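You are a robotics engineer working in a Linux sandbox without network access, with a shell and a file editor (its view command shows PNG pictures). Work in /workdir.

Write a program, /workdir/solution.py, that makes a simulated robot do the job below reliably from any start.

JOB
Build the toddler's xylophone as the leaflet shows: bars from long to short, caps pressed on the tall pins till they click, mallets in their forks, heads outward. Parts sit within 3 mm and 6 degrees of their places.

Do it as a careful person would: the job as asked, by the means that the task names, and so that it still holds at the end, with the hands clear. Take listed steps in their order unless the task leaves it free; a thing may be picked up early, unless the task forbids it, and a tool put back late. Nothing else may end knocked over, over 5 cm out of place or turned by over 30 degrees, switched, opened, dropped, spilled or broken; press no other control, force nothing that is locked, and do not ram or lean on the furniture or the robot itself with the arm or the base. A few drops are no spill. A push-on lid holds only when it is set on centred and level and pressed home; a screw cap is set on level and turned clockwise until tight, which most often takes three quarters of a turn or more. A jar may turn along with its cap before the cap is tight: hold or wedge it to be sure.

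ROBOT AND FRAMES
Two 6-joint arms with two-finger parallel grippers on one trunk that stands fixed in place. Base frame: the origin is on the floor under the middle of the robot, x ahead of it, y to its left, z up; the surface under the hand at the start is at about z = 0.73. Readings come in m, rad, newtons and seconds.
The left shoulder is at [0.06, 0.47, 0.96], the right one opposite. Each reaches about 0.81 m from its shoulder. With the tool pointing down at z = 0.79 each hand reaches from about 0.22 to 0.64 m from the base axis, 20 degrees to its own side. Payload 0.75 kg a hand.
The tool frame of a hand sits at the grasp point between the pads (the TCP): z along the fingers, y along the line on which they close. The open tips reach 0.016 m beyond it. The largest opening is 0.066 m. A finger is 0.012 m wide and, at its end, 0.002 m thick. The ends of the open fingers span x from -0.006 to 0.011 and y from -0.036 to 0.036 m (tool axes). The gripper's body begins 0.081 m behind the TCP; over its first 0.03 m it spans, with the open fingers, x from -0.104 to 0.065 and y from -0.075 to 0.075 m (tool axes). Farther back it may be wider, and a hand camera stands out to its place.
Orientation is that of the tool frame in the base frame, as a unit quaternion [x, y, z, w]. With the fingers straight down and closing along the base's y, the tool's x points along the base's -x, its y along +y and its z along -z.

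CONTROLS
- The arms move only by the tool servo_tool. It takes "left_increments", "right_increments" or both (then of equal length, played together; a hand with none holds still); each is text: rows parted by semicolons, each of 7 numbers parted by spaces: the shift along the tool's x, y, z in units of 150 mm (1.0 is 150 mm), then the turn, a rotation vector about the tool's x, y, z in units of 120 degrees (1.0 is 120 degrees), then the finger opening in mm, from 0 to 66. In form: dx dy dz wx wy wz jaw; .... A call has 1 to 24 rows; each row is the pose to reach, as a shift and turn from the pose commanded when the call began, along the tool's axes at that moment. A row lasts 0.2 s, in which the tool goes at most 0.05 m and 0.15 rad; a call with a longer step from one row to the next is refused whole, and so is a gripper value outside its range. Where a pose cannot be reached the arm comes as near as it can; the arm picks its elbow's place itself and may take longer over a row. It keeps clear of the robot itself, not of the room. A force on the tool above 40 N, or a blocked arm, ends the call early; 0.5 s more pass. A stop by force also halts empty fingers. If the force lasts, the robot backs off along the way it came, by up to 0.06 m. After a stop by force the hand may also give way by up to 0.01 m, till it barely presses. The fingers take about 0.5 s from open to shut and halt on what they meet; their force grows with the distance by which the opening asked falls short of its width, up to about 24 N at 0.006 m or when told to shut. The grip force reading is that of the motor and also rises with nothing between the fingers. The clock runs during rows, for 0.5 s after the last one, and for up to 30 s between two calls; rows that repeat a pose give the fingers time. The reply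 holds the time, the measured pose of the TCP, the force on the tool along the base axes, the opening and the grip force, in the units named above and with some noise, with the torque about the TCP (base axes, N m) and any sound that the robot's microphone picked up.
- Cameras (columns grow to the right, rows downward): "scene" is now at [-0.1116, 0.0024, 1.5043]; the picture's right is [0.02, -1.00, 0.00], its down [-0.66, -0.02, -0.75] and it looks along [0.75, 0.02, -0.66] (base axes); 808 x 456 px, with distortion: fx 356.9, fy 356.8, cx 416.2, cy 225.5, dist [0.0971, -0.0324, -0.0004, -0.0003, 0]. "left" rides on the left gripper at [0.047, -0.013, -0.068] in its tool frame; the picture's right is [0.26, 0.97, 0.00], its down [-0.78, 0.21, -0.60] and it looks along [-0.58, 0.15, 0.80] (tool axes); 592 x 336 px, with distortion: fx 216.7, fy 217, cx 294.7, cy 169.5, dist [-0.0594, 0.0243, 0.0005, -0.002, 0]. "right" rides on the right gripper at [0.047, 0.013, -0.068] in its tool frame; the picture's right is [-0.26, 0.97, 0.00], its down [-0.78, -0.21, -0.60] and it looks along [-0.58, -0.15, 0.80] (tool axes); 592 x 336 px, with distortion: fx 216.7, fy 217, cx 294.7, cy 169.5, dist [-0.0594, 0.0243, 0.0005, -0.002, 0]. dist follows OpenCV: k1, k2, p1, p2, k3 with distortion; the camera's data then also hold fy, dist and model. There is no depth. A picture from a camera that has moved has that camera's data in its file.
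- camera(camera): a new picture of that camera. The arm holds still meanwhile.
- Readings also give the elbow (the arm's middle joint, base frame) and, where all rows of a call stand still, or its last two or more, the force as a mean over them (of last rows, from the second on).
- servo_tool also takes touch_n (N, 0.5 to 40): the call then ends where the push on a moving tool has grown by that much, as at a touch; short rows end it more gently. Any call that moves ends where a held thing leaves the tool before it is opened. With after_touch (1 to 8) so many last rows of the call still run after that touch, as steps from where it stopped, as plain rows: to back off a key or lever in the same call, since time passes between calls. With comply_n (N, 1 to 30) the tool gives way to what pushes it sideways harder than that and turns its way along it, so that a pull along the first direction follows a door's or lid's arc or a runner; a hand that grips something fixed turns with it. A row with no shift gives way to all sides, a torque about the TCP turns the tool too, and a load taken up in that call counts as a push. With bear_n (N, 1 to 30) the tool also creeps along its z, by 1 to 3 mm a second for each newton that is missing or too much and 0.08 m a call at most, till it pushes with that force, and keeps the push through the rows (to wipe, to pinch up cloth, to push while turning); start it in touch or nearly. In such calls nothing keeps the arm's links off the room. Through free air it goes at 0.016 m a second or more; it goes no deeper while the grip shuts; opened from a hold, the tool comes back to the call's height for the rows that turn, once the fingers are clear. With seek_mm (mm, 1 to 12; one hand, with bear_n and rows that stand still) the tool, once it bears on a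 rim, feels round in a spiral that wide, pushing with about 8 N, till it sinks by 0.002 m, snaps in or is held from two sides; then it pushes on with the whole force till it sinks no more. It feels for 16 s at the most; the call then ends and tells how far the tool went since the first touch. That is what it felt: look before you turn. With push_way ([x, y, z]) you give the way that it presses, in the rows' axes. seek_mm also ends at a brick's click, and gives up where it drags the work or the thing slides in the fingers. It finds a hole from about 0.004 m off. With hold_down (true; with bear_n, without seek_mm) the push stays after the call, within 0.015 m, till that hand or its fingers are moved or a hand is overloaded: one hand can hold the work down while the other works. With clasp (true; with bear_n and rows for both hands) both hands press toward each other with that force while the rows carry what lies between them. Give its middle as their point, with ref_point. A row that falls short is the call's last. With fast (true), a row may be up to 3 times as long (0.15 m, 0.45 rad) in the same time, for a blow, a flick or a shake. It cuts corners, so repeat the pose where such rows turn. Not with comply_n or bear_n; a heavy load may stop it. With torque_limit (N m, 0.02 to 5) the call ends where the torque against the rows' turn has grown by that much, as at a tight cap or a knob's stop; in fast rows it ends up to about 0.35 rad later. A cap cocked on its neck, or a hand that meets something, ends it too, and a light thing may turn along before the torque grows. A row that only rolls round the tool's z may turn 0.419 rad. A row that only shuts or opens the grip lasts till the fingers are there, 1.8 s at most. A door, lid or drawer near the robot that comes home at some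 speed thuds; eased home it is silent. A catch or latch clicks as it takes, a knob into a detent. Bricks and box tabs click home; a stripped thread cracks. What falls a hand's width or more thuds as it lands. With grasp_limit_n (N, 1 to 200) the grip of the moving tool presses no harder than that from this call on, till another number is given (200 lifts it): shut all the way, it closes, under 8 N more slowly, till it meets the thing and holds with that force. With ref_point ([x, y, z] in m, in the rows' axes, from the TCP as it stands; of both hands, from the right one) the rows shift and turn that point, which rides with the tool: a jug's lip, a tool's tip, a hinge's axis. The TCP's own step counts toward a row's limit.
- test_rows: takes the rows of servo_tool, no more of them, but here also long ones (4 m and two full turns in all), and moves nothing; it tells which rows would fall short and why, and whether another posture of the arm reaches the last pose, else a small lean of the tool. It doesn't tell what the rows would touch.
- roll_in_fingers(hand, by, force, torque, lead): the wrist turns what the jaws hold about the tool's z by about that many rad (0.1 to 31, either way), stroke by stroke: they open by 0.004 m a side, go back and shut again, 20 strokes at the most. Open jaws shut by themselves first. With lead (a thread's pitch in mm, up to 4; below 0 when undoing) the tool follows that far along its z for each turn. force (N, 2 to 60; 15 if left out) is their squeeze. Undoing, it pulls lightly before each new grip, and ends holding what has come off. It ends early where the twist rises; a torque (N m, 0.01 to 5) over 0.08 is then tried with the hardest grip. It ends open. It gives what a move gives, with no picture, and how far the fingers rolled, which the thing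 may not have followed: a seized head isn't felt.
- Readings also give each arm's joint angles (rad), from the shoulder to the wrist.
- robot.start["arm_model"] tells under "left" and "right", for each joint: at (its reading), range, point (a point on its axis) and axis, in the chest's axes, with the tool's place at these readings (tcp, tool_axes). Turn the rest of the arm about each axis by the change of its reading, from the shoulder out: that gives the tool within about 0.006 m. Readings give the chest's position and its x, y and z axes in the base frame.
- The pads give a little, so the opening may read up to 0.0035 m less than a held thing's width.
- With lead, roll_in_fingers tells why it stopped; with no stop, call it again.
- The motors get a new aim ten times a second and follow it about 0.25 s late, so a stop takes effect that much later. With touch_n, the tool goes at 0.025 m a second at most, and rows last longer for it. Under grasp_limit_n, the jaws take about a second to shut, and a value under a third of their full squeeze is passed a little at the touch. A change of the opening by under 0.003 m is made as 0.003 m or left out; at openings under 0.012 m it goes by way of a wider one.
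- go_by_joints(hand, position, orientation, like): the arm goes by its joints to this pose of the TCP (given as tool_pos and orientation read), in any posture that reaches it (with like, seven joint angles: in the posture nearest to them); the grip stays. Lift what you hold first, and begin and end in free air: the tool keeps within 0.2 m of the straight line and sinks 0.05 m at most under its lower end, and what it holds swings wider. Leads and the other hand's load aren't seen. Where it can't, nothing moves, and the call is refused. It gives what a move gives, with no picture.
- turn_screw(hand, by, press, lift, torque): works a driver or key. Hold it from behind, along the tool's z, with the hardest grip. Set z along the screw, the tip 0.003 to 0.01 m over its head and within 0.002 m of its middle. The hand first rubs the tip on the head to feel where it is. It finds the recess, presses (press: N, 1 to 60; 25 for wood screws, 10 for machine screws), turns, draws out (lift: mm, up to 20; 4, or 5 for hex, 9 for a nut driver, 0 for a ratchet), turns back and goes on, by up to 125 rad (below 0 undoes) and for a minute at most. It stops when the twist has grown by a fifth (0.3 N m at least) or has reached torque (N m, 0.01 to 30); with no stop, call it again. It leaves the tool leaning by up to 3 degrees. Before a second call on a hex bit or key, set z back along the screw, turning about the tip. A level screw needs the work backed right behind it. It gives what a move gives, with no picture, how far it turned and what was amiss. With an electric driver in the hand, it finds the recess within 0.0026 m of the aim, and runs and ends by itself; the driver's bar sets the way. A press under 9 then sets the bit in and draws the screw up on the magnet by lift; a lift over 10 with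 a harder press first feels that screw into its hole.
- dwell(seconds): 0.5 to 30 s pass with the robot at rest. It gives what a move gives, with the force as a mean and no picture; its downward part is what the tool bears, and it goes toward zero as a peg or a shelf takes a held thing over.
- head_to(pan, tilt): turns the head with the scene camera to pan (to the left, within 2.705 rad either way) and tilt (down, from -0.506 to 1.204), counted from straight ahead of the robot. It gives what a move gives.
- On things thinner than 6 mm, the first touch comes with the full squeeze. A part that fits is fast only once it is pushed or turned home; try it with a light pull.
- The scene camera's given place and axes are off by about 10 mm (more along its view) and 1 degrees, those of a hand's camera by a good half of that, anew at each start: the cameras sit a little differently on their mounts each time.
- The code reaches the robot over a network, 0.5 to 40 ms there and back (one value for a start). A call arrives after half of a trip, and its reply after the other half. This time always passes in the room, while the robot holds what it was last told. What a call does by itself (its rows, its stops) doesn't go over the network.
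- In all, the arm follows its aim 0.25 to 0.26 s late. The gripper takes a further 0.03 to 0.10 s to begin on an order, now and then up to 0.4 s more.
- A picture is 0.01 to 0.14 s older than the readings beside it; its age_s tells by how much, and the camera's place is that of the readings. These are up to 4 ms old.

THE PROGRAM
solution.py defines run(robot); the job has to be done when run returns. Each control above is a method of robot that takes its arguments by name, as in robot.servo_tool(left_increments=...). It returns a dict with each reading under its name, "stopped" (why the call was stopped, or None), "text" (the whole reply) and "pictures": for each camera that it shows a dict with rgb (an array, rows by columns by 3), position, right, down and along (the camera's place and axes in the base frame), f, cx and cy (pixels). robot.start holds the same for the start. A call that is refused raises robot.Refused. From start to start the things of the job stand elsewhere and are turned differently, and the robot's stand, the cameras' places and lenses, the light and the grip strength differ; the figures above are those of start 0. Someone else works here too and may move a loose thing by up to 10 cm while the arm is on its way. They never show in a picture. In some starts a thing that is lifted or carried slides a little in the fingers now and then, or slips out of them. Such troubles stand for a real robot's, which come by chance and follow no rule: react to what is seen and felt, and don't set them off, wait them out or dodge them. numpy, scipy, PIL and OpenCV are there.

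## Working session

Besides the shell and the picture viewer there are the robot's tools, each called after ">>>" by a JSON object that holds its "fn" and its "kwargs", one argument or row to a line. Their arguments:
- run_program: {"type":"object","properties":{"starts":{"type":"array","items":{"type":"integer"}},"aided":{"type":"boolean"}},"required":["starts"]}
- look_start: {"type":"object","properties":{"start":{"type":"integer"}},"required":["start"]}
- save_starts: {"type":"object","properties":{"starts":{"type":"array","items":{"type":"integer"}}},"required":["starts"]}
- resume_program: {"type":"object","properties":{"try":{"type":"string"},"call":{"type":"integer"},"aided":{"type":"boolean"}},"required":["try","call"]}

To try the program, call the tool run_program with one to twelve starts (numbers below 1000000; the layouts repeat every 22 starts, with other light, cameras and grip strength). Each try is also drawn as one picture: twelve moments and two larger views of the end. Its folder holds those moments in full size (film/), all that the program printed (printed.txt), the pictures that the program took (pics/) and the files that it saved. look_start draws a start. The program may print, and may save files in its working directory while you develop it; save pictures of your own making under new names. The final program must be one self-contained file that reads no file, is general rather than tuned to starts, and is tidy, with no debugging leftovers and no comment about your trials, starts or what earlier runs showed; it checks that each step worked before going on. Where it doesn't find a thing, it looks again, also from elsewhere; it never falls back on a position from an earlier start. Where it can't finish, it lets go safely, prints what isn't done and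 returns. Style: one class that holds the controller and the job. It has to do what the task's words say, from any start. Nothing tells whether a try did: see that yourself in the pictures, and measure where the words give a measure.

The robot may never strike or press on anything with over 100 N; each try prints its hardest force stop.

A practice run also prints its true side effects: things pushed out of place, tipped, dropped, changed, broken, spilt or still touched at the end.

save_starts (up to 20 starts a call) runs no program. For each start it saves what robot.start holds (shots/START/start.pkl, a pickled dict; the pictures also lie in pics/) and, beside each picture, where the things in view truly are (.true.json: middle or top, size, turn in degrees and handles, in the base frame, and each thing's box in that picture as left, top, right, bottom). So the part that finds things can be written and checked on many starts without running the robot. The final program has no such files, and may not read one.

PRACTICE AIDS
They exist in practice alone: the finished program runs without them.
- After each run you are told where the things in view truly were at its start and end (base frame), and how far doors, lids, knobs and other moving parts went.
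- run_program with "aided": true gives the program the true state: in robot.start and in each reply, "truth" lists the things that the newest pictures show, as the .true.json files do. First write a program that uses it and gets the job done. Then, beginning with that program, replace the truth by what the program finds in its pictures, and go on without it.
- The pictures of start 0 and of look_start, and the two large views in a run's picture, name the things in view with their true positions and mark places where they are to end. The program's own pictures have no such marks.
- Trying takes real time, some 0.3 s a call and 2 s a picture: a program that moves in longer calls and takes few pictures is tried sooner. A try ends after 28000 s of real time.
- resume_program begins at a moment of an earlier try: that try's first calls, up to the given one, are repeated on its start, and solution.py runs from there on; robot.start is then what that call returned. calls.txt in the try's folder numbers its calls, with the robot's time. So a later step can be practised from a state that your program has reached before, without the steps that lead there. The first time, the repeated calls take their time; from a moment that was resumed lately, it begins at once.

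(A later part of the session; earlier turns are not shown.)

```bash
cd /workdir; wc -l src/*.py; cat src/a_geometry.py src/b_models.py
```

```text
   178 src/a_geometry.py
   337 src/b_models.py
   313 src/c_vision.py
   345 src/d_control.py
   206 src/e_survey.py
   169 src/f_plan.py
   304 src/g_job.py
   184 src/h_run.py
  2036 total
"""Builds the toy xylophone: bars on the pins, caps on the tall pins, mallets in the forks.

The arms' readings are calibrated against the xylophone's frame, and every part is measured
with a hand camera before it is gripped and again in the grip. Lengths are in metres; the
world's axes are those of the robot's base, with z counted from the top of the mat.
"""
from contextlib import suppress
from functools import partial
from itertools import product
from types import SimpleNamespace

import cv2
import numpy as np
from scipy import ndimage
from scipy.spatial.transform import Rotation

MM = 0.001
DEG = np.pi / 180
EX, EY, EZ = np.eye(3)


# ---------------------------------------------------------------- poses

def turn(vector):
    return Rotation.from_rotvec(vector).as_matrix()


def about(axis, angle):
    return turn(np.multiply.outer(angle, axis))


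def pose(rotation, position):
    shape = np.broadcast_shapes(np.shape(rotation)[:-2], np.shape(position)[:-1])
    T = np.zeros(shape + (4, 4))
    T[..., :3, :3], T[..., :3, 3], T[..., 3, 3] = rotation, position, 1
    return T


def shift(x=0.0, y=0.0, z=0.0):
    return pose(np.eye(3), [x, y, z])


def flat(x, y, z, yaw):
    return pose(about(EZ, yaw), [x, y, z])


def heading(T):
    return np.arctan2(T[1, 0], T[0, 0])


def inv(T):
    return np.linalg.inv(T)


def apply(T, points):
    return np.asarray(points) @ np.swapaxes(T[..., :3, :3], -1, -2) + (
        T[:3, 3] if T.ndim == 2 else T[..., None, :3, 3])


def from_twist(x):
    return pose(turn(x[..., 3:]), x[..., :3])


def to_twist(T):
    return np.concatenate([T[..., :3, 3], Rotation.from_matrix(T[..., :3, :3]).as_rotvec()], -1)


def stride(poses):
    """The steps from pose to pose, as shares of what a plain row of the servo may be."""
    steps = to_twist(inv(poses[:-1]) @ poses[1:])
    return np.maximum(length(steps[:, :3]) / 0.05, length(steps[:, 3:]) / 0.15)


def length(v):
    return np.linalg.norm(v, axis=-1)


def unit(v):
    return v / np.maximum(length(v), 1e-12)[..., None]


def grid(*axes):
    """All combinations of the values, one to a row."""
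    return np.stack(np.meshgrid(*axes, indexing="ij"), -1).reshape(-1, len(axes))


def lack(value, ample):
    """A cost that rises from 0 to 1 as the value falls from ample to nothing, and is endless below that."""
    return np.where(value > 0, (1 - np.minimum(value / ample, 1)) ** 2, np.inf)


def cheapest_few(costs, count):
    """The numbers of the least costs that aren't endless."""
    return np.argsort(costs)[:min(count, np.isfinite(costs).sum())]


def spread(millimetres, degrees):
    """Covariance of a pose from its standard deviations."""
    return np.diag(np.r_[np.ones(3) * millimetres * MM, np.ones(3) * degrees * DEG] ** 2)


def spread_in(R, millimetres, degrees):
    """The same in a thing's own axes R, from standard deviations along the outer axes."""
    both = np.kron(np.eye(2), R[:3, :3])
    return both.T @ spread(np.array(millimetres), np.array(degrees)) @ both


def leaning(azimuth, tilt):
    """The tool's axes when it leans by tilt toward azimuth, with its camera on top."""
    return about(EZ, azimuth) @ about(EY, -np.asarray(tilt)) @ np.diag([1.0, -1.0, -1.0])


# ---------------------------------------------------------------- the arms

HANDS = ("left", "right")
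SIDE = {"left": 1, "right": -1}
SHOULDER = {"left": np.array([0.06, 0.47, 0.96]), "right": np.array([0.06, -0.47, 0.96])}
UPPER_ARM, FOREARM, HAND_LENGTH = 0.3059, 0.3, 0.2
JOINT_LOW = np.array([-1.7, -1.0, 0.22, -2.2, 0.25, -3.0])
JOINT_HIGH = np.array([1.7, 1.40, 2.7, 2.2, 2.1, 3.0])
JOINT_SPARE = np.array([0.1, 0.014, 0.12, 0.3, 0.15, 0.04])      # beyond the working range, short of the stops
JOINT_STIFFNESS = np.array([280, 280, 250, 85, 70, 70])          # N m per rad
JOINT_ZERO = np.array([0, 0.1974, -0.1974, 0, 0, 0])
MOUNT = {"left": from_twist(np.r_[0.0474, -0.013, -0.0677, np.radians([-31.15, -23.96, 72.41])]),
         "right": from_twist(np.r_[0.0474, 0.013, -0.0677, np.radians([-25.7, -33.38, 100.81])])}


def joint_signs(hand):
    return np.where([1, 0, 0, 1, 0, 1], -SIDE[hand], 1)


def forward(hand, q):
    """The tool's pose in the base frame. The joints turn about z, y, y, z, y, z in turn."""
    upper = about(EZ, q[..., 0]) @ about(EY, q[..., 1])
    fore = upper @ about(EY, q[..., 2])
    tool = fore @ about(EZ, q[..., 3]) @ about(EY, q[..., 4]) @ about(EZ, q[..., 5])
    reach = UPPER_ARM * upper[..., 2] + FOREARM * fore[..., 2] + HAND_LENGTH * tool[..., 2]
    return pose(tool, SHOULDER[hand] + reach)


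def inverse(hand, T):
    """Joint angles for a tool pose, elbow up. Out of reach, the elbow's angle is negative."""
    wrist = T[..., :3, 3] - HAND_LENGTH * T[..., :3, 2] - SHOULDER[hand]
    waist = np.arctan2(wrist[..., 1], wrist[..., 0])
    cosine = ((wrist ** 2).sum(-1) - UPPER_ARM ** 2 - FOREARM ** 2) / (2 * UPPER_ARM * FOREARM)
    elbow = np.arccos(np.clip(cosine, -1, 1)) - np.maximum(cosine - 1, 0)
    shoulder = (np.arctan2(length(wrist[..., :2]), wrist[..., 2])
                - np.arctan2(FOREARM * np.sin(elbow), UPPER_ARM + FOREARM * np.cos(elbow)))
    R = about(EY, -shoulder - elbow) @ about(EZ, -waist) @ T[..., :3, :3]
    return np.stack([waist, shoulder, elbow, np.arctan2(R[..., 1, 2], R[..., 0, 2]),
                     np.arccos(np.clip(R[..., 2, 2], -1, 1)), np.arctan2(R[..., 2, 1], -R[..., 2, 0])], -1)


def leeway(q):
    """How far the joints are from the ends of their working range."""
    return np.minimum(q - JOINT_LOW, JOINT_HIGH - q).min(-1)


def sagging(q):
    """By how much each joint's trail is scaled: the shoulder's grows with the arm's outreach."""
    scale = np.ones_like(q)
    scale[..., 1] = np.maximum(0.3, (np.sin(q[..., 1]) + np.sin(q[..., 1] + q[..., 2])) / 1.85)
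    return scale


def raised(hand, q, height):
    """Joint angles for the tool that much higher, and drawn in a little."""
    T = forward(hand, q)
    inward = unit((SHOULDER[hand] - T[:3, 3]) * [1, 1, 0])
    above = inverse(hand, shift(*(height * (EZ + 0.25 * inward))) @ T)
    above[5] = q[5] + (above[5] - q[5] + np.pi) % (2 * np.pi) - np.pi
    return np.clip(above, JOINT_LOW, JOINT_HIGH)


def lookout(hand, spot):
    azimuth, tilt, x, y, z = spot
    return pose(leaning(SIDE[hand] * azimuth * DEG, tilt * DEG), [x, SIDE[hand] * y, z])


# ---------------------------------------------------------------- shapes of the things
# The frame's own axes: x away from the robot, y to the left, origin under the plate's middle.

MAT_HEIGHT, TABLE, MAT_BORDER = 0.739, -9 * MM, 7 * MM
PLATE_NEAR, PLATE_FAR, PLATE_HALF_WIDTH = -91.1 * MM, 93 * MM, 185 * MM
PLATE_BOTTOM, PLATE_TOP = 2.2 * MM, 14.2 * MM
BAR_NAMES = ("red", "orange", "yellow", "green", "teal", "blue", "purple", "pink")
BAR_LENGTH = 0.16 * 2 ** (-np.array([0, 2, 4, 5, 7, 9, 11, 12]) / 24)
BAR_WIDTH, BAR_THICKNESS, HOLE_RADIUS = 24 * MM, 11 * MM, 3.5 * MM
HOLE_OFFSET = 0.276 * BAR_LENGTH
SLOT_X, SLOT_Y = 33.4 * MM, (3.5 - np.arange(8)) * 44 * MM
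DOT_RADIUS = 8.7 * MM
RAILS = ((70.85 * MM, 0.0435), (-3.93 * MM, -0.0443))        # x at the middle, and slope
RAIL_TOP, RAIL_HALF_LENGTH, FELT_HALF_WIDTH = 32.9 * MM, 175.8 * MM, 6 * MM
BAR_SEAT, TALL_PIN, SHORT_PIN = RAIL_TOP + 6.5 * MM, RAIL_TOP + 22 * MM, RAIL_TOP + 16 * MM
CAP_RADIUS, CAP_HEIGHT, CAP_SEAT = 8 * MM, 14 * MM, RAIL_TOP + 20 * MM
FORK_X, FORK_Y, FORK_SEAT = -74.5 * MM, (35 * MM, 135 * MM), 15.5 * MM
HEAD_Y, HEAD_RADIUS, HANDLE_RADIUS, HANDLE_LENGTH = 165.3 * MM, 13 * MM, 6.05 * MM, 148 * MM

WOOD = np.array([185.0, 150.0, 100.0])
DOT_COLOURS = np.array([[170, 35, 20], [205, 115, 15], [195, 160, 30], [80, 125, 40],
                        [45, 125, 105], [45, 80, 120], [110, 60, 120], [195, 125, 115]], float)
BAR_HUES = np.array([9, 27.5, 44.4, 88, 167, 208.5, 292, 359])
BAR_SATURATIONS = np.array([0.86, 0.82, 0.71, 0.59, 0.54, 0.42, 0.34, 0.31])
BAR_CHROMAS = np.array([145, 160, 150, 72, 68, 60, 42, 62])


def box(T, half):
    return SimpleNamespace(T=T, half=np.asarray(half, float))


def moved(T, boxes):
    return [box(T @ b.T, b.half) for b in boxes]


TRUNK_PLATE = box(shift(), [0.19, 1, 0.11])


def leaflet_box(mat):
    """The leaflet stands behind the mat's middle and leans back."""
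    return box(mat.T @ pose(about(EY, 15 * DEG), [mat.half[0] + 5 * MM, 0, 0]) @ shift(0.03, 0, 0.13), [0.03, 0.19, 0.14])


def fork_boxes(x, y, floor):
    return [box(shift(x, y, floor + 11 * MM), np.array([12.5, 5, 11]) * MM)]


def frame_boxes():
    boxes = [box(shift(3 * MM, 0, PLATE_TOP / 2), [94 * MM, PLATE_HALF_WIDTH, PLATE_TOP / 2])]
    for x, slope in RAILS:
        boxes.append(box(flat(x, 0, RAIL_TOP / 2, -slope), [7 * MM, RAIL_HALF_LENGTH, RAIL_TOP / 2]))
    for y, offset in zip(SLOT_Y, HOLE_OFFSET):
        for x, top in ((SLOT_X + offset, TALL_PIN), (SLOT_X - offset, SHORT_PIN)):
            boxes.append(box(shift(x, y, (top + RAIL_TOP) / 2), [2.5 * MM, 2.5 * MM, (top - RAIL_TOP) / 2]))
    for y in FORK_Y:
        boxes += fork_boxes(FORK_X, y, PLATE_TOP) + fork_boxes(FORK_X, -y, PLATE_TOP)
    return boxes


def bar_boxes(index):
    return [box(np.eye(4), [BAR_LENGTH[index] / 2, BAR_WIDTH / 2, BAR_THICKNESS / 2])]


def cap_boxes():
    return [box(np.eye(4), [0.9 * CAP_RADIUS, 0.9 * CAP_RADIUS, CAP_HEIGHT / 2])]


def mallet_boxes():
    """The mallet's origin is the middle of its head; the handle points along -x."""
    return [box(np.eye(4), [0.9 * HEAD_RADIUS] * 3),
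            box(shift(-HANDLE_LENGTH / 2), [HANDLE_LENGTH / 2, HANDLE_RADIUS, HANDLE_RADIUS])]


def corners_of(boxes):
    return np.array([apply(b.T, grid(*[(-1, 1)] * 3) * b.half) for b in boxes])


def finger_pieces(jaw):
    """The fingers as convex pieces of eight corners each, in the tool's axes, tips first."""
    # Each cut: z, the x of its lower side, and x and y of its upper inner and outer corner.
    cuts = np.array([[16, -1, 9.1, -0.2, 9.1, 2], [-16, -12.4, 19, 2.5, 15.8, 15.7],
                     [-45, -22.6, 27, 5.5, 21.5, 30], [-72, -27, 27, 10, 24, 36]]) * MM
    rings = np.stack([cuts[:, [1, 3, 0]], cuts[:, [1, 5, 0]], cuts[:, [2, 3, 0]], cuts[:, [4, 5, 0]]], 1) + jaw / 2 * EY
    return np.array([rings[k:k + 2].reshape(8, 3) * [1, side, 1] for k in range(3) for side in (1, -1)])


def body_pieces(hand):
    """The rest of the hand, a little larger than life: rail, motor, wrist, camera and camera block."""
    spans = np.array([[[-30, 30], [-79, 79], [-105, -69]], [[-30, 30], [-28, 28], [-150, -100]],
                      [[-45, 45], [-45, 45], [-240, -140]], [[25, 65], [0, 26 * SIDE[hand]], [-88, -62]],
                      [[-85, -25], [-15, 15], [-145, -115]]]) * MM
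    block = box(pose(about(EY, 25 * DEG), np.array([-88, 0, -117]) * MM), np.array([24, 24, 17]) * MM)
    return np.concatenate([[grid(*span) for span in spans], corners_of([block])])


def clearances(pieces, poses, boxes, enough=0.04):
    """For each pose, the least gap between the convex pieces and the boxes (by separating axes)."""
    back = inv(np.array([b.T for b in boxes]))
    halves = np.array([b.half for b in boxes])
    ends = np.array([(a, a + bit) for bit in (1, 2, 4) for a in range(8) if not a & bit]).T
    middles = pieces.mean(1)
    reach = length(pieces - middles[:, None]).max(1) + enough
    gaps = np.full(len(poses), enough)
    for first in range(0, len(poses), 100):
        in_boxes = back @ poses[first:first + 100, None]
        outside = np.maximum(abs(apply(in_boxes, middles)) - halves[:, None], 0)
        at, which, piece = np.nonzero(outside ** 2 @ np.ones(3) < reach ** 2)
        corners = np.swapaxes(apply(in_boxes[at, which], pieces[piece]), 0, 1).copy()
        rough = (np.maximum(corners.min(0), -corners.max(0)) - halves[which]).max(1)
        at, which, near, rough = (values[rough < enough] for values in (at, which, np.swapaxes(corners, 0, 1), rough))
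        edges = near[:, ends[1]] - near[:, ends[0]]
        faces = np.cross(edges[:, [0, 3, 4, 7, 0, 3]], edges[:, [4, 7, 8, 11, 8, 11]])
        axes = unit(np.concatenate([faces] + [np.cross(edges, axis) for axis in (EX, EY, EZ)], 1) + 1e-12)
        spans = near @ np.swapaxes(axes, 1, 2)
        fine = np.maximum(spans.min(1), -spans.max(1)) - (abs(axes) @ halves[which, :, None])[..., 0]
        np.minimum.at(gaps, first + at, np.maximum(fine.max(1), rough))
    return gaps


# ---------------------------------------------------------------- outlines for fitting
# An outline has a row for each point: its place, the edge's direction, the way out of the thing,
# and the mix of colours that grows outward (zeros where any change of colour will do).

def edge(a, b, outward, mix=(0, 0, 0), step=4 * MM):
    a, b = np.asarray(a, float), np.asarray(b, float)
    count = max(2, int(length(b - a) / step))
    points = a + np.outer((np.arange(count) + 0.5) / count, b - a)
    return np.c_[points, np.tile(np.r_[unit(b - a), outward, mix], (count, 1))]


def ring(centre, radius, mix=(0, 0, 0), count=16):
    angle = np.arange(count) * 2 * np.pi / count
    out = np.c_[np.cos(angle), np.sin(angle), 0 * angle]
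    return np.c_[centre + radius * out, np.cross(EZ, out), out, np.tile(mix, (count, 1))]


def carried(outline, T):
    rows = (outline.reshape(-1, 4, 3) @ T[:3, :3].T).reshape(-1, 12)
    return np.c_[rows[:, :3] + T[:3, 3], rows[:, 3:9], outline[:, 9:]]


def frame_outline(seated, eye):
    """The frame's edges and dots, with the parts that are on it."""
    rows = [carried(part.outline(apply(inv(part.seat), eye)), part.seat)[::2] for part in seated]
    widening = RAILS[0][1] * PLATE_HALF_WIDTH
    corners = np.array([[PLATE_FAR - widening, -PLATE_HALF_WIDTH, 0], [PLATE_FAR + widening, PLATE_HALF_WIDTH, 0],
                        [PLATE_NEAR, PLATE_HALF_WIDTH, 0], [PLATE_NEAR, -PLATE_HALF_WIDTH, 0]])
    for a, b in zip(corners, np.roll(corners, -1, 0)):
        rounded, out = 12 * MM * unit(b - a), np.cross(unit(b - a), EZ)
        level = EZ * (PLATE_TOP if (eye - a) @ out < 0 else PLATE_BOTTOM)
        rows.append(edge(a + rounded + level, b - rounded + level, out, (-0.8, -0.2, 0.3)))
    for x, slope in RAILS:
        middle, along = np.array([x, 0, RAIL_TOP]), RAIL_HALF_LENGTH * np.array([slope, 1, 0])
        for side in (1, -1):
            across = side * FELT_HALF_WIDTH * EX
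            rows.append(edge(middle + across - along, middle + across + along, side * EX, (0.6, 0.4, 0)))
            end = middle + side * along
            rows.append(edge(end - 4 * MM * EX, end + 4 * MM * EX, side * EY, (0.6, 0.4, 0), 2 * MM))
    for y, colour in zip(SLOT_Y, DOT_COLOURS):
        mix = WOOD - colour
        rows.append(ring([SLOT_X, y, PLATE_TOP], DOT_RADIUS, unit(mix - 0.7 * WOOD * (mix @ WOOD) / (WOOD @ WOOD))))
    return np.vstack(rows)


def finger_outline(jaw, eye):
    rows, lighter = [], (0.5, 0.3, 0.4)
    for side in (1, -1):
        def at(x, y, z):
            return np.array([x * MM, side * (jaw / 2 + y * MM), z * MM])
        rows.append(edge(at(9.5, 2.67, 14.1), at(14.26, 12.9, -9.6), EX, lighter, 1.3 * MM))
        if side * eye[1] < jaw / 2 - 2 * MM:
            rows.append(edge(at(-1.7, 0.11, 13.2), at(-16.44, 4.22, -27.7), -EX, lighter, 1.8 * MM))
            rows.append(edge(at(7.2, -0.17, 16), at(1.3, -0.17, 16), EZ, lighter, 0.9 * MM))
    return np.vstack(rows)


def bar_outline(index, eye):
    half = np.array([BAR_LENGTH[index], BAR_WIDTH, BAR_THICKNESS]) / 2
    rows = []
    for along, first, second in ((0, 1, 2), (1, 2, 0), (2, 0, 1)):
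        for signs in grid((1, -1), (1, -1)):
            out = np.zeros(3)
            out[[first, second]] = signs
            facing = (eye - out * half) * out > 0
            if facing.sum() == 1:
                reach = np.eye(3)[along] * (half - 1.5 * MM)
                rows.append(edge(out * half - reach, out * half + reach, out, step=(3 if along == 0 else 1.5) * MM))
    for end in (1, -1):
        rows.append(ring([end * HOLE_OFFSET[index], 0, np.copysign(half[2], eye[2])], HOLE_RADIUS, count=14))
    return np.vstack(rows)


def turned_outline(eye, profile, count, step):
    """The silhouette of a convex thing that is round about z. The profile gives radii and heights, upward."""
    radii, heights = np.transpose(profile)
    faces = np.vstack([[0, -1], np.c_[np.diff(heights), -np.diff(radii)], [0, 1]])
    rows = []
    for k, (radius, z) in enumerate(profile):
        rim = ring([0, 0, z], radius, count=count)
        outs = [unit(rim[:, 6:9] * sideways + EZ * upward) for sideways, upward in faces[k:k + 2]]
        rim[:, 6:9] = unit(outs[0] + outs[1])
        rows.append(rim[np.not_equal(*[((eye - rim[:, :3]) * out).sum(1) > 0 for out in outs])])
    if length(eye[:2]) > radii[0]:
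        for angle in np.arctan2(eye[1], eye[0]) + np.array([1, -1]) * np.arccos(radii[0] / length(eye[:2])):
            out = np.array([np.cos(angle), np.sin(angle), 0])
            rows.append(edge(radii[0] * out + heights[0] * EZ, radii[0] * out + heights[1] * EZ, out, step=step))
    return np.vstack(rows)


def cap_outline(eye):
    """A cap's hole is at its -z end; the other end is bevelled."""
    half = CAP_HEIGHT / 2
    rows = turned_outline(eye, ((CAP_RADIUS, -half), (CAP_RADIUS, half - 3 * MM), (0.8 * CAP_RADIUS, half)), 48, 2 * MM)
    close_above = length(eye) < 0.104 and unit(eye)[2] > 0.9
    return np.vstack([rows, ring(half * EZ, 0.8 * CAP_RADIUS, count=48)]) if close_above else rows


def mallet_outline(eye):
    lying = about(EY, -90 * DEG)
    handle = turned_outline(eye @ lying, ((HANDLE_RADIUS, HEAD_RADIUS + 2 * MM), (HANDLE_RADIUS, HANDLE_LENGTH)), 20, 2.5 * MM)
    handle = handle[handle[:, 2] > HEAD_RADIUS + 2.5 * MM]
    red = 0.98 * HEAD_RADIUS
    sine = red / length(eye)
    head = ring([0, 0, red * sine], red * np.sqrt(1 - sine ** 2), (-0.6, 0.8, 0), 48)
    facing = turn(unit(np.cross(EZ, eye)) * np.arccos(unit(eye)[2]))
    return np.vstack([carried(handle, pose(lying, np.zeros(3))), carried(head, pose(facing, np.zeros(3)))])


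# ---------------------------------------------------------------- the parts and their places
# A grip is the tool's pose in a part's axes. Each comes with a cost: 0 for the best of them.

PAD = np.array([4, 0, 13.5]) * MM        # the spot between the fingertips that is brought to a part's middle
TIP = np.array([0, 0, 16]) * MM          # the spot with which the shut fingers press
SIGHT = about(EY, 28 * DEG)              # turns the hand camera's line of sight to that spot onto the tool's z
JAW_SPARE = 9 * MM
UPSIDE_DOWN = pose(about(EY, np.pi), np.zeros(3))


def bar_grips():
    along, tilt = grid(np.arange(-35, 46, 10) * MM, np.arange(-55, 56, 5) * DEG).T
    grips = pose(leaning(0 * tilt, tilt), np.outer(along, EX) + 1.5 * MM * EZ) @ shift(*-PAD)
    return grips, ((along - 5 * MM) / 0.025) ** 2


def cap_grips():
    higher, tilt = grid((0, 3 * MM), np.arange(-180, 180, 5) * DEG).T
    return pose(leaning(0 * tilt, tilt), np.outer(higher * np.sign(np.cos(tilt)), EZ)) @ shift(*-PAD), 1.0 * (higher > 0)


def mallet_grips():
    """Grips on the handle and on the head, and a coarser set of shallow ones for a mallet that lies among things."""
    along, azimuth, tilt, depth = np.vstack([
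        grid(np.arange(-65, -19, 5), (0, 180), np.arange(-55, 56, 5), [4]),
        grid([0], np.arange(-90, 91, 6), np.arange(-180, 180, 6), [4]),
        grid(np.arange(-125, -19, 15), (0, 180), np.arange(-55, 56, 10), [0]),
        grid([0], np.arange(-90, 91, 12), np.arange(-180, 180, 12), [0])]).T * np.c_[[MM, DEG, DEG, MM]]
    grips = pose(leaning(azimuth, tilt), np.outer(along, EX)) @ pose(np.eye(3), np.outer(depth, EZ) - PAD)
    pieces = np.concatenate([finger_pieces(2 * HEAD_RADIUS), body_pieces("left"), body_pieces("right")])
    clear = (along < 0) | (clearances(pieces, grips, mallet_boxes()[1:]) > 3 * MM)
    costs = np.where(along < 0, (np.minimum(along + 0.065, 0) / 0.03) ** 2, 1.5) + 2.5 * (depth == 0)
    return grips[clear], costs[clear]


def new_part(kind, index=None):
    """A part's pose T is None while it is held or isn't known; its seat is its pose on the frame.

    Its symmetries are the turns that leave it as it is, its rests the ways that it can lie on a level,
    its tumbles the ways that it can have fallen, and its marks the points that have to meet the frame.
    """
    part = SimpleNamespace(kind=kind, index=index, name=kind, T=None, seat=None, in_hand=None, failures=0, shoves=0, snags=0)
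    yaws = np.arange(0, 360, 15) * DEG
    if kind == "bar":
        part.name, part.boxes, part.outline = BAR_NAMES[index] + " bar", bar_boxes(index), partial(bar_outline, index)
        part.grips, part.costs = bar_grips()
        part.symmetries = pose(about(EZ, [0, np.pi]), np.zeros(3))
        part.rests = pose(about(EZ, yaws[:12]), EZ * BAR_THICKNESS / 2)
        part.tumbles = about(EX, np.arange(-75, 91, 15) * DEG)
        part.marks = np.array([[end * HOLE_OFFSET[index], 0, -BAR_THICKNESS / 2] for end in (1, -1)])
    elif kind == "cap":
        part.boxes, part.outline = cap_boxes(), cap_outline
        part.grips, part.costs = cap_grips()
        part.symmetries = pose(about(EZ, yaws), np.zeros(3))
        part.rests = np.concatenate([[shift(z=CAP_HEIGHT / 2)], pose(about(EZ, yaws) @ about(EY, 90 * DEG), EZ * CAP_RADIUS)])
        part.tumbles = part.rests[[0, *range(1, 25, 2)], :3, :3]
        part.marks = np.array([[0, 0, -CAP_HEIGHT / 2]])
    else:
        part.boxes, part.outline = mallet_boxes(), mallet_outline
        part.grips, part.costs = mallet_grips()
        part.symmetries = pose(about(EX, np.arange(0, 360, 6) * DEG), np.zeros(3))
        part.rests = pose(about(EZ, yaws) @ about(EY, (HANDLE_RADIUS - HEAD_RADIUS) / HANDLE_LENGTH), EZ * HEAD_RADIUS)
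        part.tumbles = [np.eye(3)]
        part.marks = np.array([[y - HEAD_Y, 0, 0] for y in FORK_Y])
    return part


def width_in(part, grip):
    """How wide the fingers have to be to pass the part."""
    if part.kind == "mallet":
        return 2 * np.where(apply(grip, [PAD])[..., 0, 0] > -HEAD_RADIUS, HEAD_RADIUS, HANDLE_RADIUS)
    if part.kind == "cap":
        return np.full(grip.shape[:-2], 2 * CAP_RADIUS)
    skew = np.round(np.arcsin(abs(grip[..., 0, 1])) / (6 * DEG)) * 6 * DEG
    return BAR_WIDTH / np.cos(skew) + 26 * MM * np.tan(skew)


def askew(tools, skew):
    """The tool's poses with the fingertips levelled and turned about the vertical."""
    across = tools[..., :3, 1]
    middle = apply(tools, [PAD])[..., 0, :] - 11 * MM * tools[..., :3, 2] * [1, 1, 0]
    swing = about(EZ, skew) @ turn(np.cross(across, unit(across * [1, 1, 0])))
    return pose(swing, middle) @ pose(np.eye(3), -middle) @ tools


def pushed(T, spot, way, radius):
    """The poses through which a thing of that radius slides from T when a finger takes a spot of it along the way."""
    poses = [T]
    for touch in np.linspace(spot, spot + way, 12, endpoint=False):
        arm = (touch - poses[-1][:3, 3]) * [1, 1, 0]
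        swing = np.cross(arm, way / 12)[2] / (radius ** 2 + arm @ arm)
        poses.append(flat(*(touch + way / 12), swing) @ shift(*-touch) @ poses[-1])
    return poses[1:]


def new_places():
    """The places on the frame in the order of the leaflet. The caps go on from the middle outward."""
    def place(kind, index, name, seat):
        return SimpleNamespace(kind=kind, index=index, name=name, seat=seat, part=None, meant=None, clicked=False, done=False)

    bars = [place("bar", k, f"the {name} bar", shift(SLOT_X, SLOT_Y[k], BAR_SEAT))
            for k, name in enumerate(BAR_NAMES)]
    caps = [place("cap", k, f"the {BAR_NAMES[k]} bar's cap", shift(SLOT_X + HOLE_OFFSET[k], SLOT_Y[k], CAP_SEAT))
            for k in (3, 4, 2, 5, 1, 6, 0, 7)]
    mallets = [place("mallet", None, f"the {hand} mallet", flat(FORK_X, side * HEAD_Y, PLATE_TOP + FORK_SEAT, side * np.pi / 2))
               for hand, side in SIDE.items()]
    return bars + caps + mallets
```

```bash
cd /workdir; cat src/c_vision.py
```

```text
# ---------------------------------------------------------------- pictures

def make_view(picture, T, balance):
    """A picture with its lens and the camera's pose T; `free` marks what the hand doesn't hide."""
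    image = picture["rgb"].astype(np.float32) * np.float32(balance)
    return SimpleNamespace(image=image, T=T, free=np.ones(image.shape[:2], np.uint8),
                           focal=np.array([picture["f"], picture["fy"]]),
                           centre=np.array([picture["cx"], picture["cy"]]), lens=picture["dist"])


def project(view, points):
    """Pixels of points given in the camera's axes."""
    depth = np.maximum(points[..., 2], 1e-4)
    x, y = points[..., 0] / depth, points[..., 1] / depth
    r = np.minimum(x * x + y * y, 4)
    k1, k2, p1, p2, k3 = view.lens
    gain = 1 + r * (k1 + r * (k2 + r * k3))
    bent = np.stack([x * gain + 2 * p1 * x * y + p2 * (r + 2 * x * x),
                     y * gain + p1 * (r + 2 * y * y) + 2 * p2 * x * y], -1)
    return np.clip(bent * view.focal + view.centre, -1e4, 1e4)


def pixels_of(view, points):
    return project(view, apply(inv(view.T), points))


def on_level(view, pixels, height):
    """The points at that height which the pixels show."""
    normalized = (np.float64(pixels).reshape(-1, 1, 2) - view.centre) / view.focal
    rays = cv2.undistortPoints(normalized, np.eye(3), np.asarray(view.lens))[:, 0]
    rays = np.c_[rays, np.ones(len(rays))] @ view.T[:3, :3].T
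    return view.T[:3, 3] + rays * ((height - view.T[2, 3]) / np.minimum(rays[:, 2], -0.02))[:, None]


def sample(image, pixels, smooth=cv2.INTER_CUBIC):
    if not pixels.size:
        return np.zeros(pixels.shape[:-1] + image.shape[2:], image.dtype)
    rows = np.float32(pixels).reshape(-1, pixels.shape[-2], 2)
    values = cv2.remap(image, rows, None, smooth, borderMode=cv2.BORDER_REPLICATE)
    return values.reshape(pixels.shape[:-1] + image.shape[2:])


def in_sight(view, pixels):
    size = np.array(view.free.shape[::-1])
    inside = ((pixels > 3) & (pixels < size - 4)).all(-1)
    return inside & (sample(view.free, pixels, cv2.INTER_NEAREST) > 0)


def hide(view, corners, margin=3):
    """Marks the convex thing with these corners, in the camera's axes, as being in the way."""
    points = corners[:, None] + (corners - corners[:, None]) * np.linspace(0, 0.5, 9)[:, None, None, None]
    points = points.reshape(-1, 3)
    points = points[length(points[:, :2]) < 2.5 * points[:, 2]]
    if len(points) > 2:
        outline = cv2.convexHull(np.int32(np.round(project(view, points))))
        cv2.fillConvexPoly(view.free, outline, 0)
        cv2.polylines(view.free, [outline], True, 0, 2 * margin)


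def shadowed(points, eye, boxes):
    """Which points lie behind one of the boxes, seen from the eye."""
    if not boxes:
        return np.zeros(len(points), bool)
    back = inv(np.array([b.T for b in boxes]))
    half = np.array([b.half for b in boxes])[:, None] + MM
    start = apply(back, points)
    ray = unit(apply(back, eye[None]) - start) + 1e-9
    first, second = (-half - start) / ray, (half - start) / ray
    enter, leave = np.minimum(first, second).max(-1), np.maximum(first, second).min(-1)
    return ((enter < leave) & (leave > 3 * MM)).any(0)


def traced(view, outline, T, boxes):
    """The outline's rows that no box hides, with their pixels and outward normals."""
    to_camera = inv(view.T) @ T
    rows = outline(inv(to_camera)[:3, 3])
    rows = rows[~shadowed(apply(T, rows[:, :3]), view.T[:3, 3], boxes)]
    pixels = project(view, apply(to_camera, rows[:, :3]))
    along, out = (project(view, apply(to_camera, rows[:, :3] + 1e-4 * rows[:, k:k + 3])) - pixels for k in (3, 6))
    normals = unit(along)[:, ::-1] * [1, -1]
    return rows, pixels, normals * np.where((normals * out).sum(1) < 0, -1, 1)[:, None]


def steepness(change, mixes):
    return np.where(mixes.any(-1), (change * mixes).sum(-1), length(change) * 0.7)


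def find_edges(image, pixels, normals, mixes, reach):
    """Looks along each normal for the nearest strong edge: its offset in pixels, and if there is one."""
    steps = np.arange(-reach - 1.5, reach + 1.51, 0.25)
    line = pixels[:, None] + normals[:, None] * steps[:, None]
    profile = np.mean([sample(image, line + k * normals[:, None, ::-1] * [1, -1]) for k in (-0.8, 0, 0.8)], 0)
    slope = ndimage.gaussian_filter1d(profile, 2, axis=1, order=1) * 4
    strength = steepness(slope, mixes[:, None])
    peak = (strength[:, 5:-5] >= strength[:, 4:-6]) & (strength[:, 5:-5] >= strength[:, 6:-4])
    weighted = strength[:, 5:-5] * peak * np.exp(-0.5 * (steps[5:-5] / reach) ** 2)
    best, each = np.argmax(weighted, 1) + 5, np.arange(len(pixels))
    before, top, after = (strength[each, best + k] for k in (-1, 0, 1))
    offsets = steps[best] + 0.25 * np.clip(0.5 * (before - after) / (before - 2 * top + after - 1e-9), -1, 1)
    return offsets, (weighted.max(1) > 0) & (top > 5)


def fit_outline(views, outline, expected, covariance, reaches, start=None, boxes=()):
    """Moves a thing's pose till its outline lies on the edges in the views.

    The covariance, in the thing's own axes, tells how far it may be from the expected pose.
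    The result has the pose, its covariance, the number and share of the points that agree,
    and the strain: the squared distance from the expected pose in standard deviations.
    """
    T = expected if start is None else start
    prior = inv(covariance)
    information, count, total = prior, 0, 1
    for reach in reaches:
        slopes, offsets, total = [np.zeros((0, 6))], [np.zeros(0)], 0
        for view in views:
            rows, pixels, normals = traced(view, outline, T, boxes)
            keep = in_sight(view, pixels)
            if keep.sum() < 3:
                continue
            rows, pixels, normals = rows[keep], pixels[keep], normals[keep]
            offset, found = find_edges(view.image, pixels, normals, rows[:, 9:], reach)
            to_camera = inv(view.T) @ T
            pull = np.stack([((project(view, apply(to_camera, rows[:, :3] + 1e-5 * axis)) - pixels) * normals).sum(1)
                             for axis in (EX, EY, EZ)], -1) / 1e-5
            slopes.append(np.c_[pull, np.cross(rows[:, :3], pull)][found])
            offsets.append(offset[found])
            total += len(rows)
        slopes, offsets = np.vstack(slopes), np.concatenate(offsets)
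        astray, step = to_twist(inv(expected) @ T), np.zeros(6)
        for scale in (2, 1, 0.5, 0.3, 0.3):
            weights = 1 / (1 + ((offsets - slopes @ step) / (scale * reach)) ** 2) / (0.3 + 0.2 * reach) ** 2
            information = slopes.T @ (slopes * weights[:, None]) + prior
            step = np.linalg.solve(information, slopes.T @ (weights * offsets) - prior @ astray)
        T = T @ from_twist(step)
        count = int((abs(offsets - slopes @ step) < 0.7).sum())
    return SimpleNamespace(T=T, covariance=inv(information), count=count, share=count / max(total, 1),
                           strain=(astray + step) @ prior @ (astray + step))


def best_placements(views, outline, candidates, count=1, blur=2.5):
    """Of poses that are turned much alike, those that lay the outline on the strongest edges."""
    scores = np.zeros(len(candidates))
    for view in views:
        rows, _, normals = traced(view, outline, candidates[len(candidates) // 2], ())
        every = max(1, len(rows) // 120)
        rows, across = rows[::every], blur * normals[::every]
        soft = cv2.GaussianBlur(view.image, (0, 0), blur)
        for first in range(0, len(candidates), 4000):
            pixels = project(view, apply(inv(view.T) @ candidates[first:first + 4000], rows[:, :3]))
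            rise = sample(soft, pixels + across, cv2.INTER_LINEAR) - sample(soft, pixels - across, cv2.INTER_LINEAR)
            strength = np.sqrt(np.clip(steepness(rise, rows[:, 9:]), 0, 60))
            scores[first:first + 4000] += (strength * in_sight(view, pixels)).sum(1)
    best = []
    for _ in range(count):
        best.append(candidates[np.argmax(scores)])
        scores[length(candidates[:, :3, 3] - best[-1][:3, 3]) < 0.02] = 0
    return best


# ---------------------------------------------------------------- finding the parts

def colouring(rgb):
    """Hue in degrees, chroma and saturation."""
    red, green, blue = np.moveaxis(rgb, -1, 0)
    first, second = red - (green + blue) / 2, 0.866 * (green - blue)
    return np.degrees(np.arctan2(second, first)), np.hypot(first, second), 1 - rgb.min(-1) / (rgb.max(-1) + 1)


def hue_gap(first, second):
    return abs((first - second + 180) % 360 - 180)


def colour_at(view, points):
    """The middling colour of those of the points that are in sight, or None."""
    pixels = pixels_of(view, points)
    pixels = pixels[in_sight(view, pixels)]
    return np.median(sample(view.image, pixels, cv2.INTER_LINEAR), 0) if len(pixels) > 2 else None


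def patches(view, mask, height):
    """The patches of a mask, laid on a level: middle, heading, length, width and area of each."""
    mask = cv2.morphologyEx(np.uint8(mask) & view.free, cv2.MORPH_OPEN, np.ones((3, 3), np.uint8))
    for contour in cv2.findContours(mask, cv2.RETR_EXTERNAL, cv2.CHAIN_APPROX_SIMPLE)[0]:
        if cv2.contourArea(contour) > 20:
            points = np.float32(on_level(view, contour, height)[:, :2] / MM)
            middle, sides, angle = cv2.minAreaRect(points)
            if length(np.array(middle) * MM - view.T[:2, 3]) < 1.7 * (view.T[2, 3] - height):
                yield SimpleNamespace(middle=np.array(middle) * MM, heading=(angle + 90 * (sides[1] > sides[0])) * DEG,
                                      long=max(sides) * MM, wide=min(sides) * MM, area=cv2.contourArea(points) * MM ** 2)


def bar_named(view, index, T):
    """Tells whether the face that a bar at T would show has that bar's colour."""
    eye = apply(inv(T), view.T[:3, 3])
    face = grid(np.linspace(-0.45, 0.45, 24) * BAR_LENGTH[index], (-7 * MM, 7 * MM), [np.copysign(5 * MM, eye[2])])
    colour = colour_at(view, apply(T, face))
    if colour is None:
        return False
    hue, chroma, saturation = colouring(colour)
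    gaps = np.hypot(hue_gap(hue, BAR_HUES) / 12, (saturation - BAR_SATURATIONS) / 0.3)
    return gaps.argmin() == index and gaps.min() < 2.5 and chroma > 0.45 * BAR_CHROMAS[index]


def bar_guesses(view, index, floor):
    """Poses where patches of the bar's colour and shape lie, best first."""
    hue, chroma, _ = view.colours
    near = hue_gap(hue, BAR_HUES[index]) < (11, 8, 9, 30, 22, 16, 35, 18)[index]
    guesses, full = [], BAR_LENGTH[index]
    for level in (1.1, 0.9, 0.72, 0.55, 0.4):
        for patch in patches(view, near & (chroma > level * BAR_CHROMAS[index]), BAR_THICKNESS):
            if 0.04 < patch.long < full + 0.025 and 0.016 < patch.wide < 0.045 and patch.area > 0.6 * patch.long * patch.wide:
                guesses.append((abs(patch.long - full) / 3 + abs(patch.wide - BAR_WIDTH), patch))
    taken = []
    for _, patch in sorted(guesses, key=lambda guess: guess[0]):
        if all(length(patch.middle - other) > 0.025 for other in taken):
            taken.append(patch.middle)
            height = floor(patch.middle) + BAR_THICKNESS
            top = on_level(view, pixels_of(view, np.r_[patch.middle, BAR_THICKNESS]), height)[0]
            slack = max(full - patch.long, 0) / 2 + 6 * MM
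            moves = grid(np.arange(-slack, slack, 1.5 * MM), np.arange(-6, 7, 1.5) * MM, np.arange(-4, 5, 2) * DEG)
            around = flat(*top[:2], height - BAR_THICKNESS / 2, patch.heading) @ pose(about(EZ, moves[:, 2]), moves * [1, 1, 0])
            yield best_placements([view], partial(bar_outline, index), around, blur=1.3)[0]


def cap_coloured(view, T):
    """Tells whether a cap at T would be whitish, and stand out from what is round it."""
    across = ring(np.zeros(3), 1, count=16)[:, :3] @ view.T[:3, :3].T
    inside = colour_at(view, T[:3, 3] + 5 * MM * across)
    pixels = pixels_of(view, T[:3, 3] + 15 * MM * across)
    if inside is None or not (inside[2] > 0.7 * inside[1] > 60 and 0.82 * inside[0] < inside[1] < 1.1 * inside[0]):
        return False
    return (length(sample(view.image, pixels, cv2.INTER_LINEAR) - inside) > 25).mean() > 0.7


def cap_guesses(view, floor):
    """Places of whitish spots of a cap's size."""
    white, taken = view.smooth.min(-1), []
    pale = view.colours[2] < 0.33
    for level in (95, 120, 145, 170):
        for patch in patches(view, pale & (white > level), CAP_HEIGHT / 2):
            if 9 * MM < patch.wide < 24 * MM and patch.long < 40 * MM and all(length(patch.middle - other) > 0.012 for other in taken):
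                taken.append(patch.middle)
                seen = pixels_of(view, np.r_[patch.middle, CAP_HEIGHT / 2])
                yield on_level(view, seen, floor(patch.middle) + CAP_HEIGHT / 2)[0]


def hole_shown(view, T):
    """Looks at the end of a cap that faces the camera: is its middle darker than all of its rim? None if it can't be seen."""
    eye = apply(inv(T), view.T[:3, 3])
    middle = np.copysign(CAP_HEIGHT / 2, eye[2]) * EZ
    if abs(unit(eye - middle)[2]) < 0.35 or not in_sight(view, pixels_of(view, apply(T, [middle])))[0]:
        return None
    inner, rim = (sample(view.image, pixels_of(view, apply(T, points))).sum(-1)
                  for points in (middle + grid(*[np.arange(-2, 2.1, 0.5) * MM] * 2, [0]), ring(middle, 5 * MM)[:, :3]))
    return bool(inner.min() < 0.78 * np.sort(rim)[1])


def cap_upset(view, T):
    """Tells whether the end of a cap that faces the camera shows it to be the other way round."""
    hole = hole_shown(view, T)
    return hole is not None and hole == (apply(inv(T), view.T[:3, 3])[2] > 0)


def mallet_guesses(view, floor):
    """Poses of mallets with their heads at round red patches."""
    hue, chroma, saturation = view.colours
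    for patch in patches(view, (hue_gap(hue, 6) < 13) & (saturation > 0.5) & (chroma > 45), FORK_SEAT):
        if 16 * MM < patch.wide < 36 * MM and patch.long < 50 * MM:
            height = floor(patch.middle) + FORK_SEAT
            head = on_level(view, pixels_of(view, np.r_[patch.middle, FORK_SEAT]), height)[0]
            turned = pose(about(EZ, np.arange(0, 360, 1.5) * DEG), head)
            pixels = project(view, apply(inv(view.T) @ turned, grid(-np.arange(0.02, 0.14, 0.005), (0, 0.011, -0.011), [0])))
            warmth = (sample(view.smooth, pixels, cv2.INTER_LINEAR) @ [1, 0.5, -1]).reshape(len(turned), -1, 3)
            ridge = np.clip(warmth[..., 0] - warmth[..., 1:].max(-1), -10, 40) * in_sight(view, pixels)[:, ::3]
            yield turned[ridge.sum(1).argmax()]


def mallet_coloured(view, T):
    colour = colour_at(view, T[:3, 3] + ring(np.zeros(3), 7 * MM)[:, :3] @ view.T[:3, :3].T)
    return colour is None or bool(hue_gap(colouring(colour)[0], 6) < 15 and colouring(colour)[2] > 0.4)


def looks_like(view, part, T):
    if part.kind == "bar":
        return bar_named(view, part.index, T)
    return cap_coloured(view, T) if part.kind == "cap" else mallet_coloured(view, T)


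def guesses_for(view, part, floor):
    if not hasattr(view, "colours"):
        view.smooth = cv2.GaussianBlur(view.image, (0, 0), 1)
        view.colours = colouring(view.smooth)
    if part.kind == "bar":
        return bar_guesses(view, part.index, floor)
    return (shift(*spot) for spot in cap_guesses(view, floor)) if part.kind == "cap" else mallet_guesses(view, floor)


def top_view(views, spots):
    """The middling colour that the views show at each spot of a level; zero where none shows it."""
    layers = []
    for view in views:
        pixels = pixels_of(view, spots.reshape(-1, 3)).reshape(spots.shape[:-1] + (2,))
        seen = in_sight(view, pixels) & (length(spots[..., :2] - view.T[:2, 3]) < 1.4 * view.T[2, 3])
        layers.append(np.ma.array(sample(view.image, pixels, cv2.INTER_LINEAR), mask=np.repeat(~seen[..., None], 3, -1)))
    return np.ma.median(np.ma.stack(layers), 0).filled(0)


def box_round(points, low, high):
    """The least upright box round the points, with its x nearest to the world's."""
    middle, sides, angle = cv2.minAreaRect(np.float32(points[:, :2]))
    quarters = int(round(angle / 90))
    return box(flat(*middle, (low + high) / 2, (angle - 90 * quarters) * DEG), np.r_[np.roll(sides, quarters), high - low] / 2)
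```

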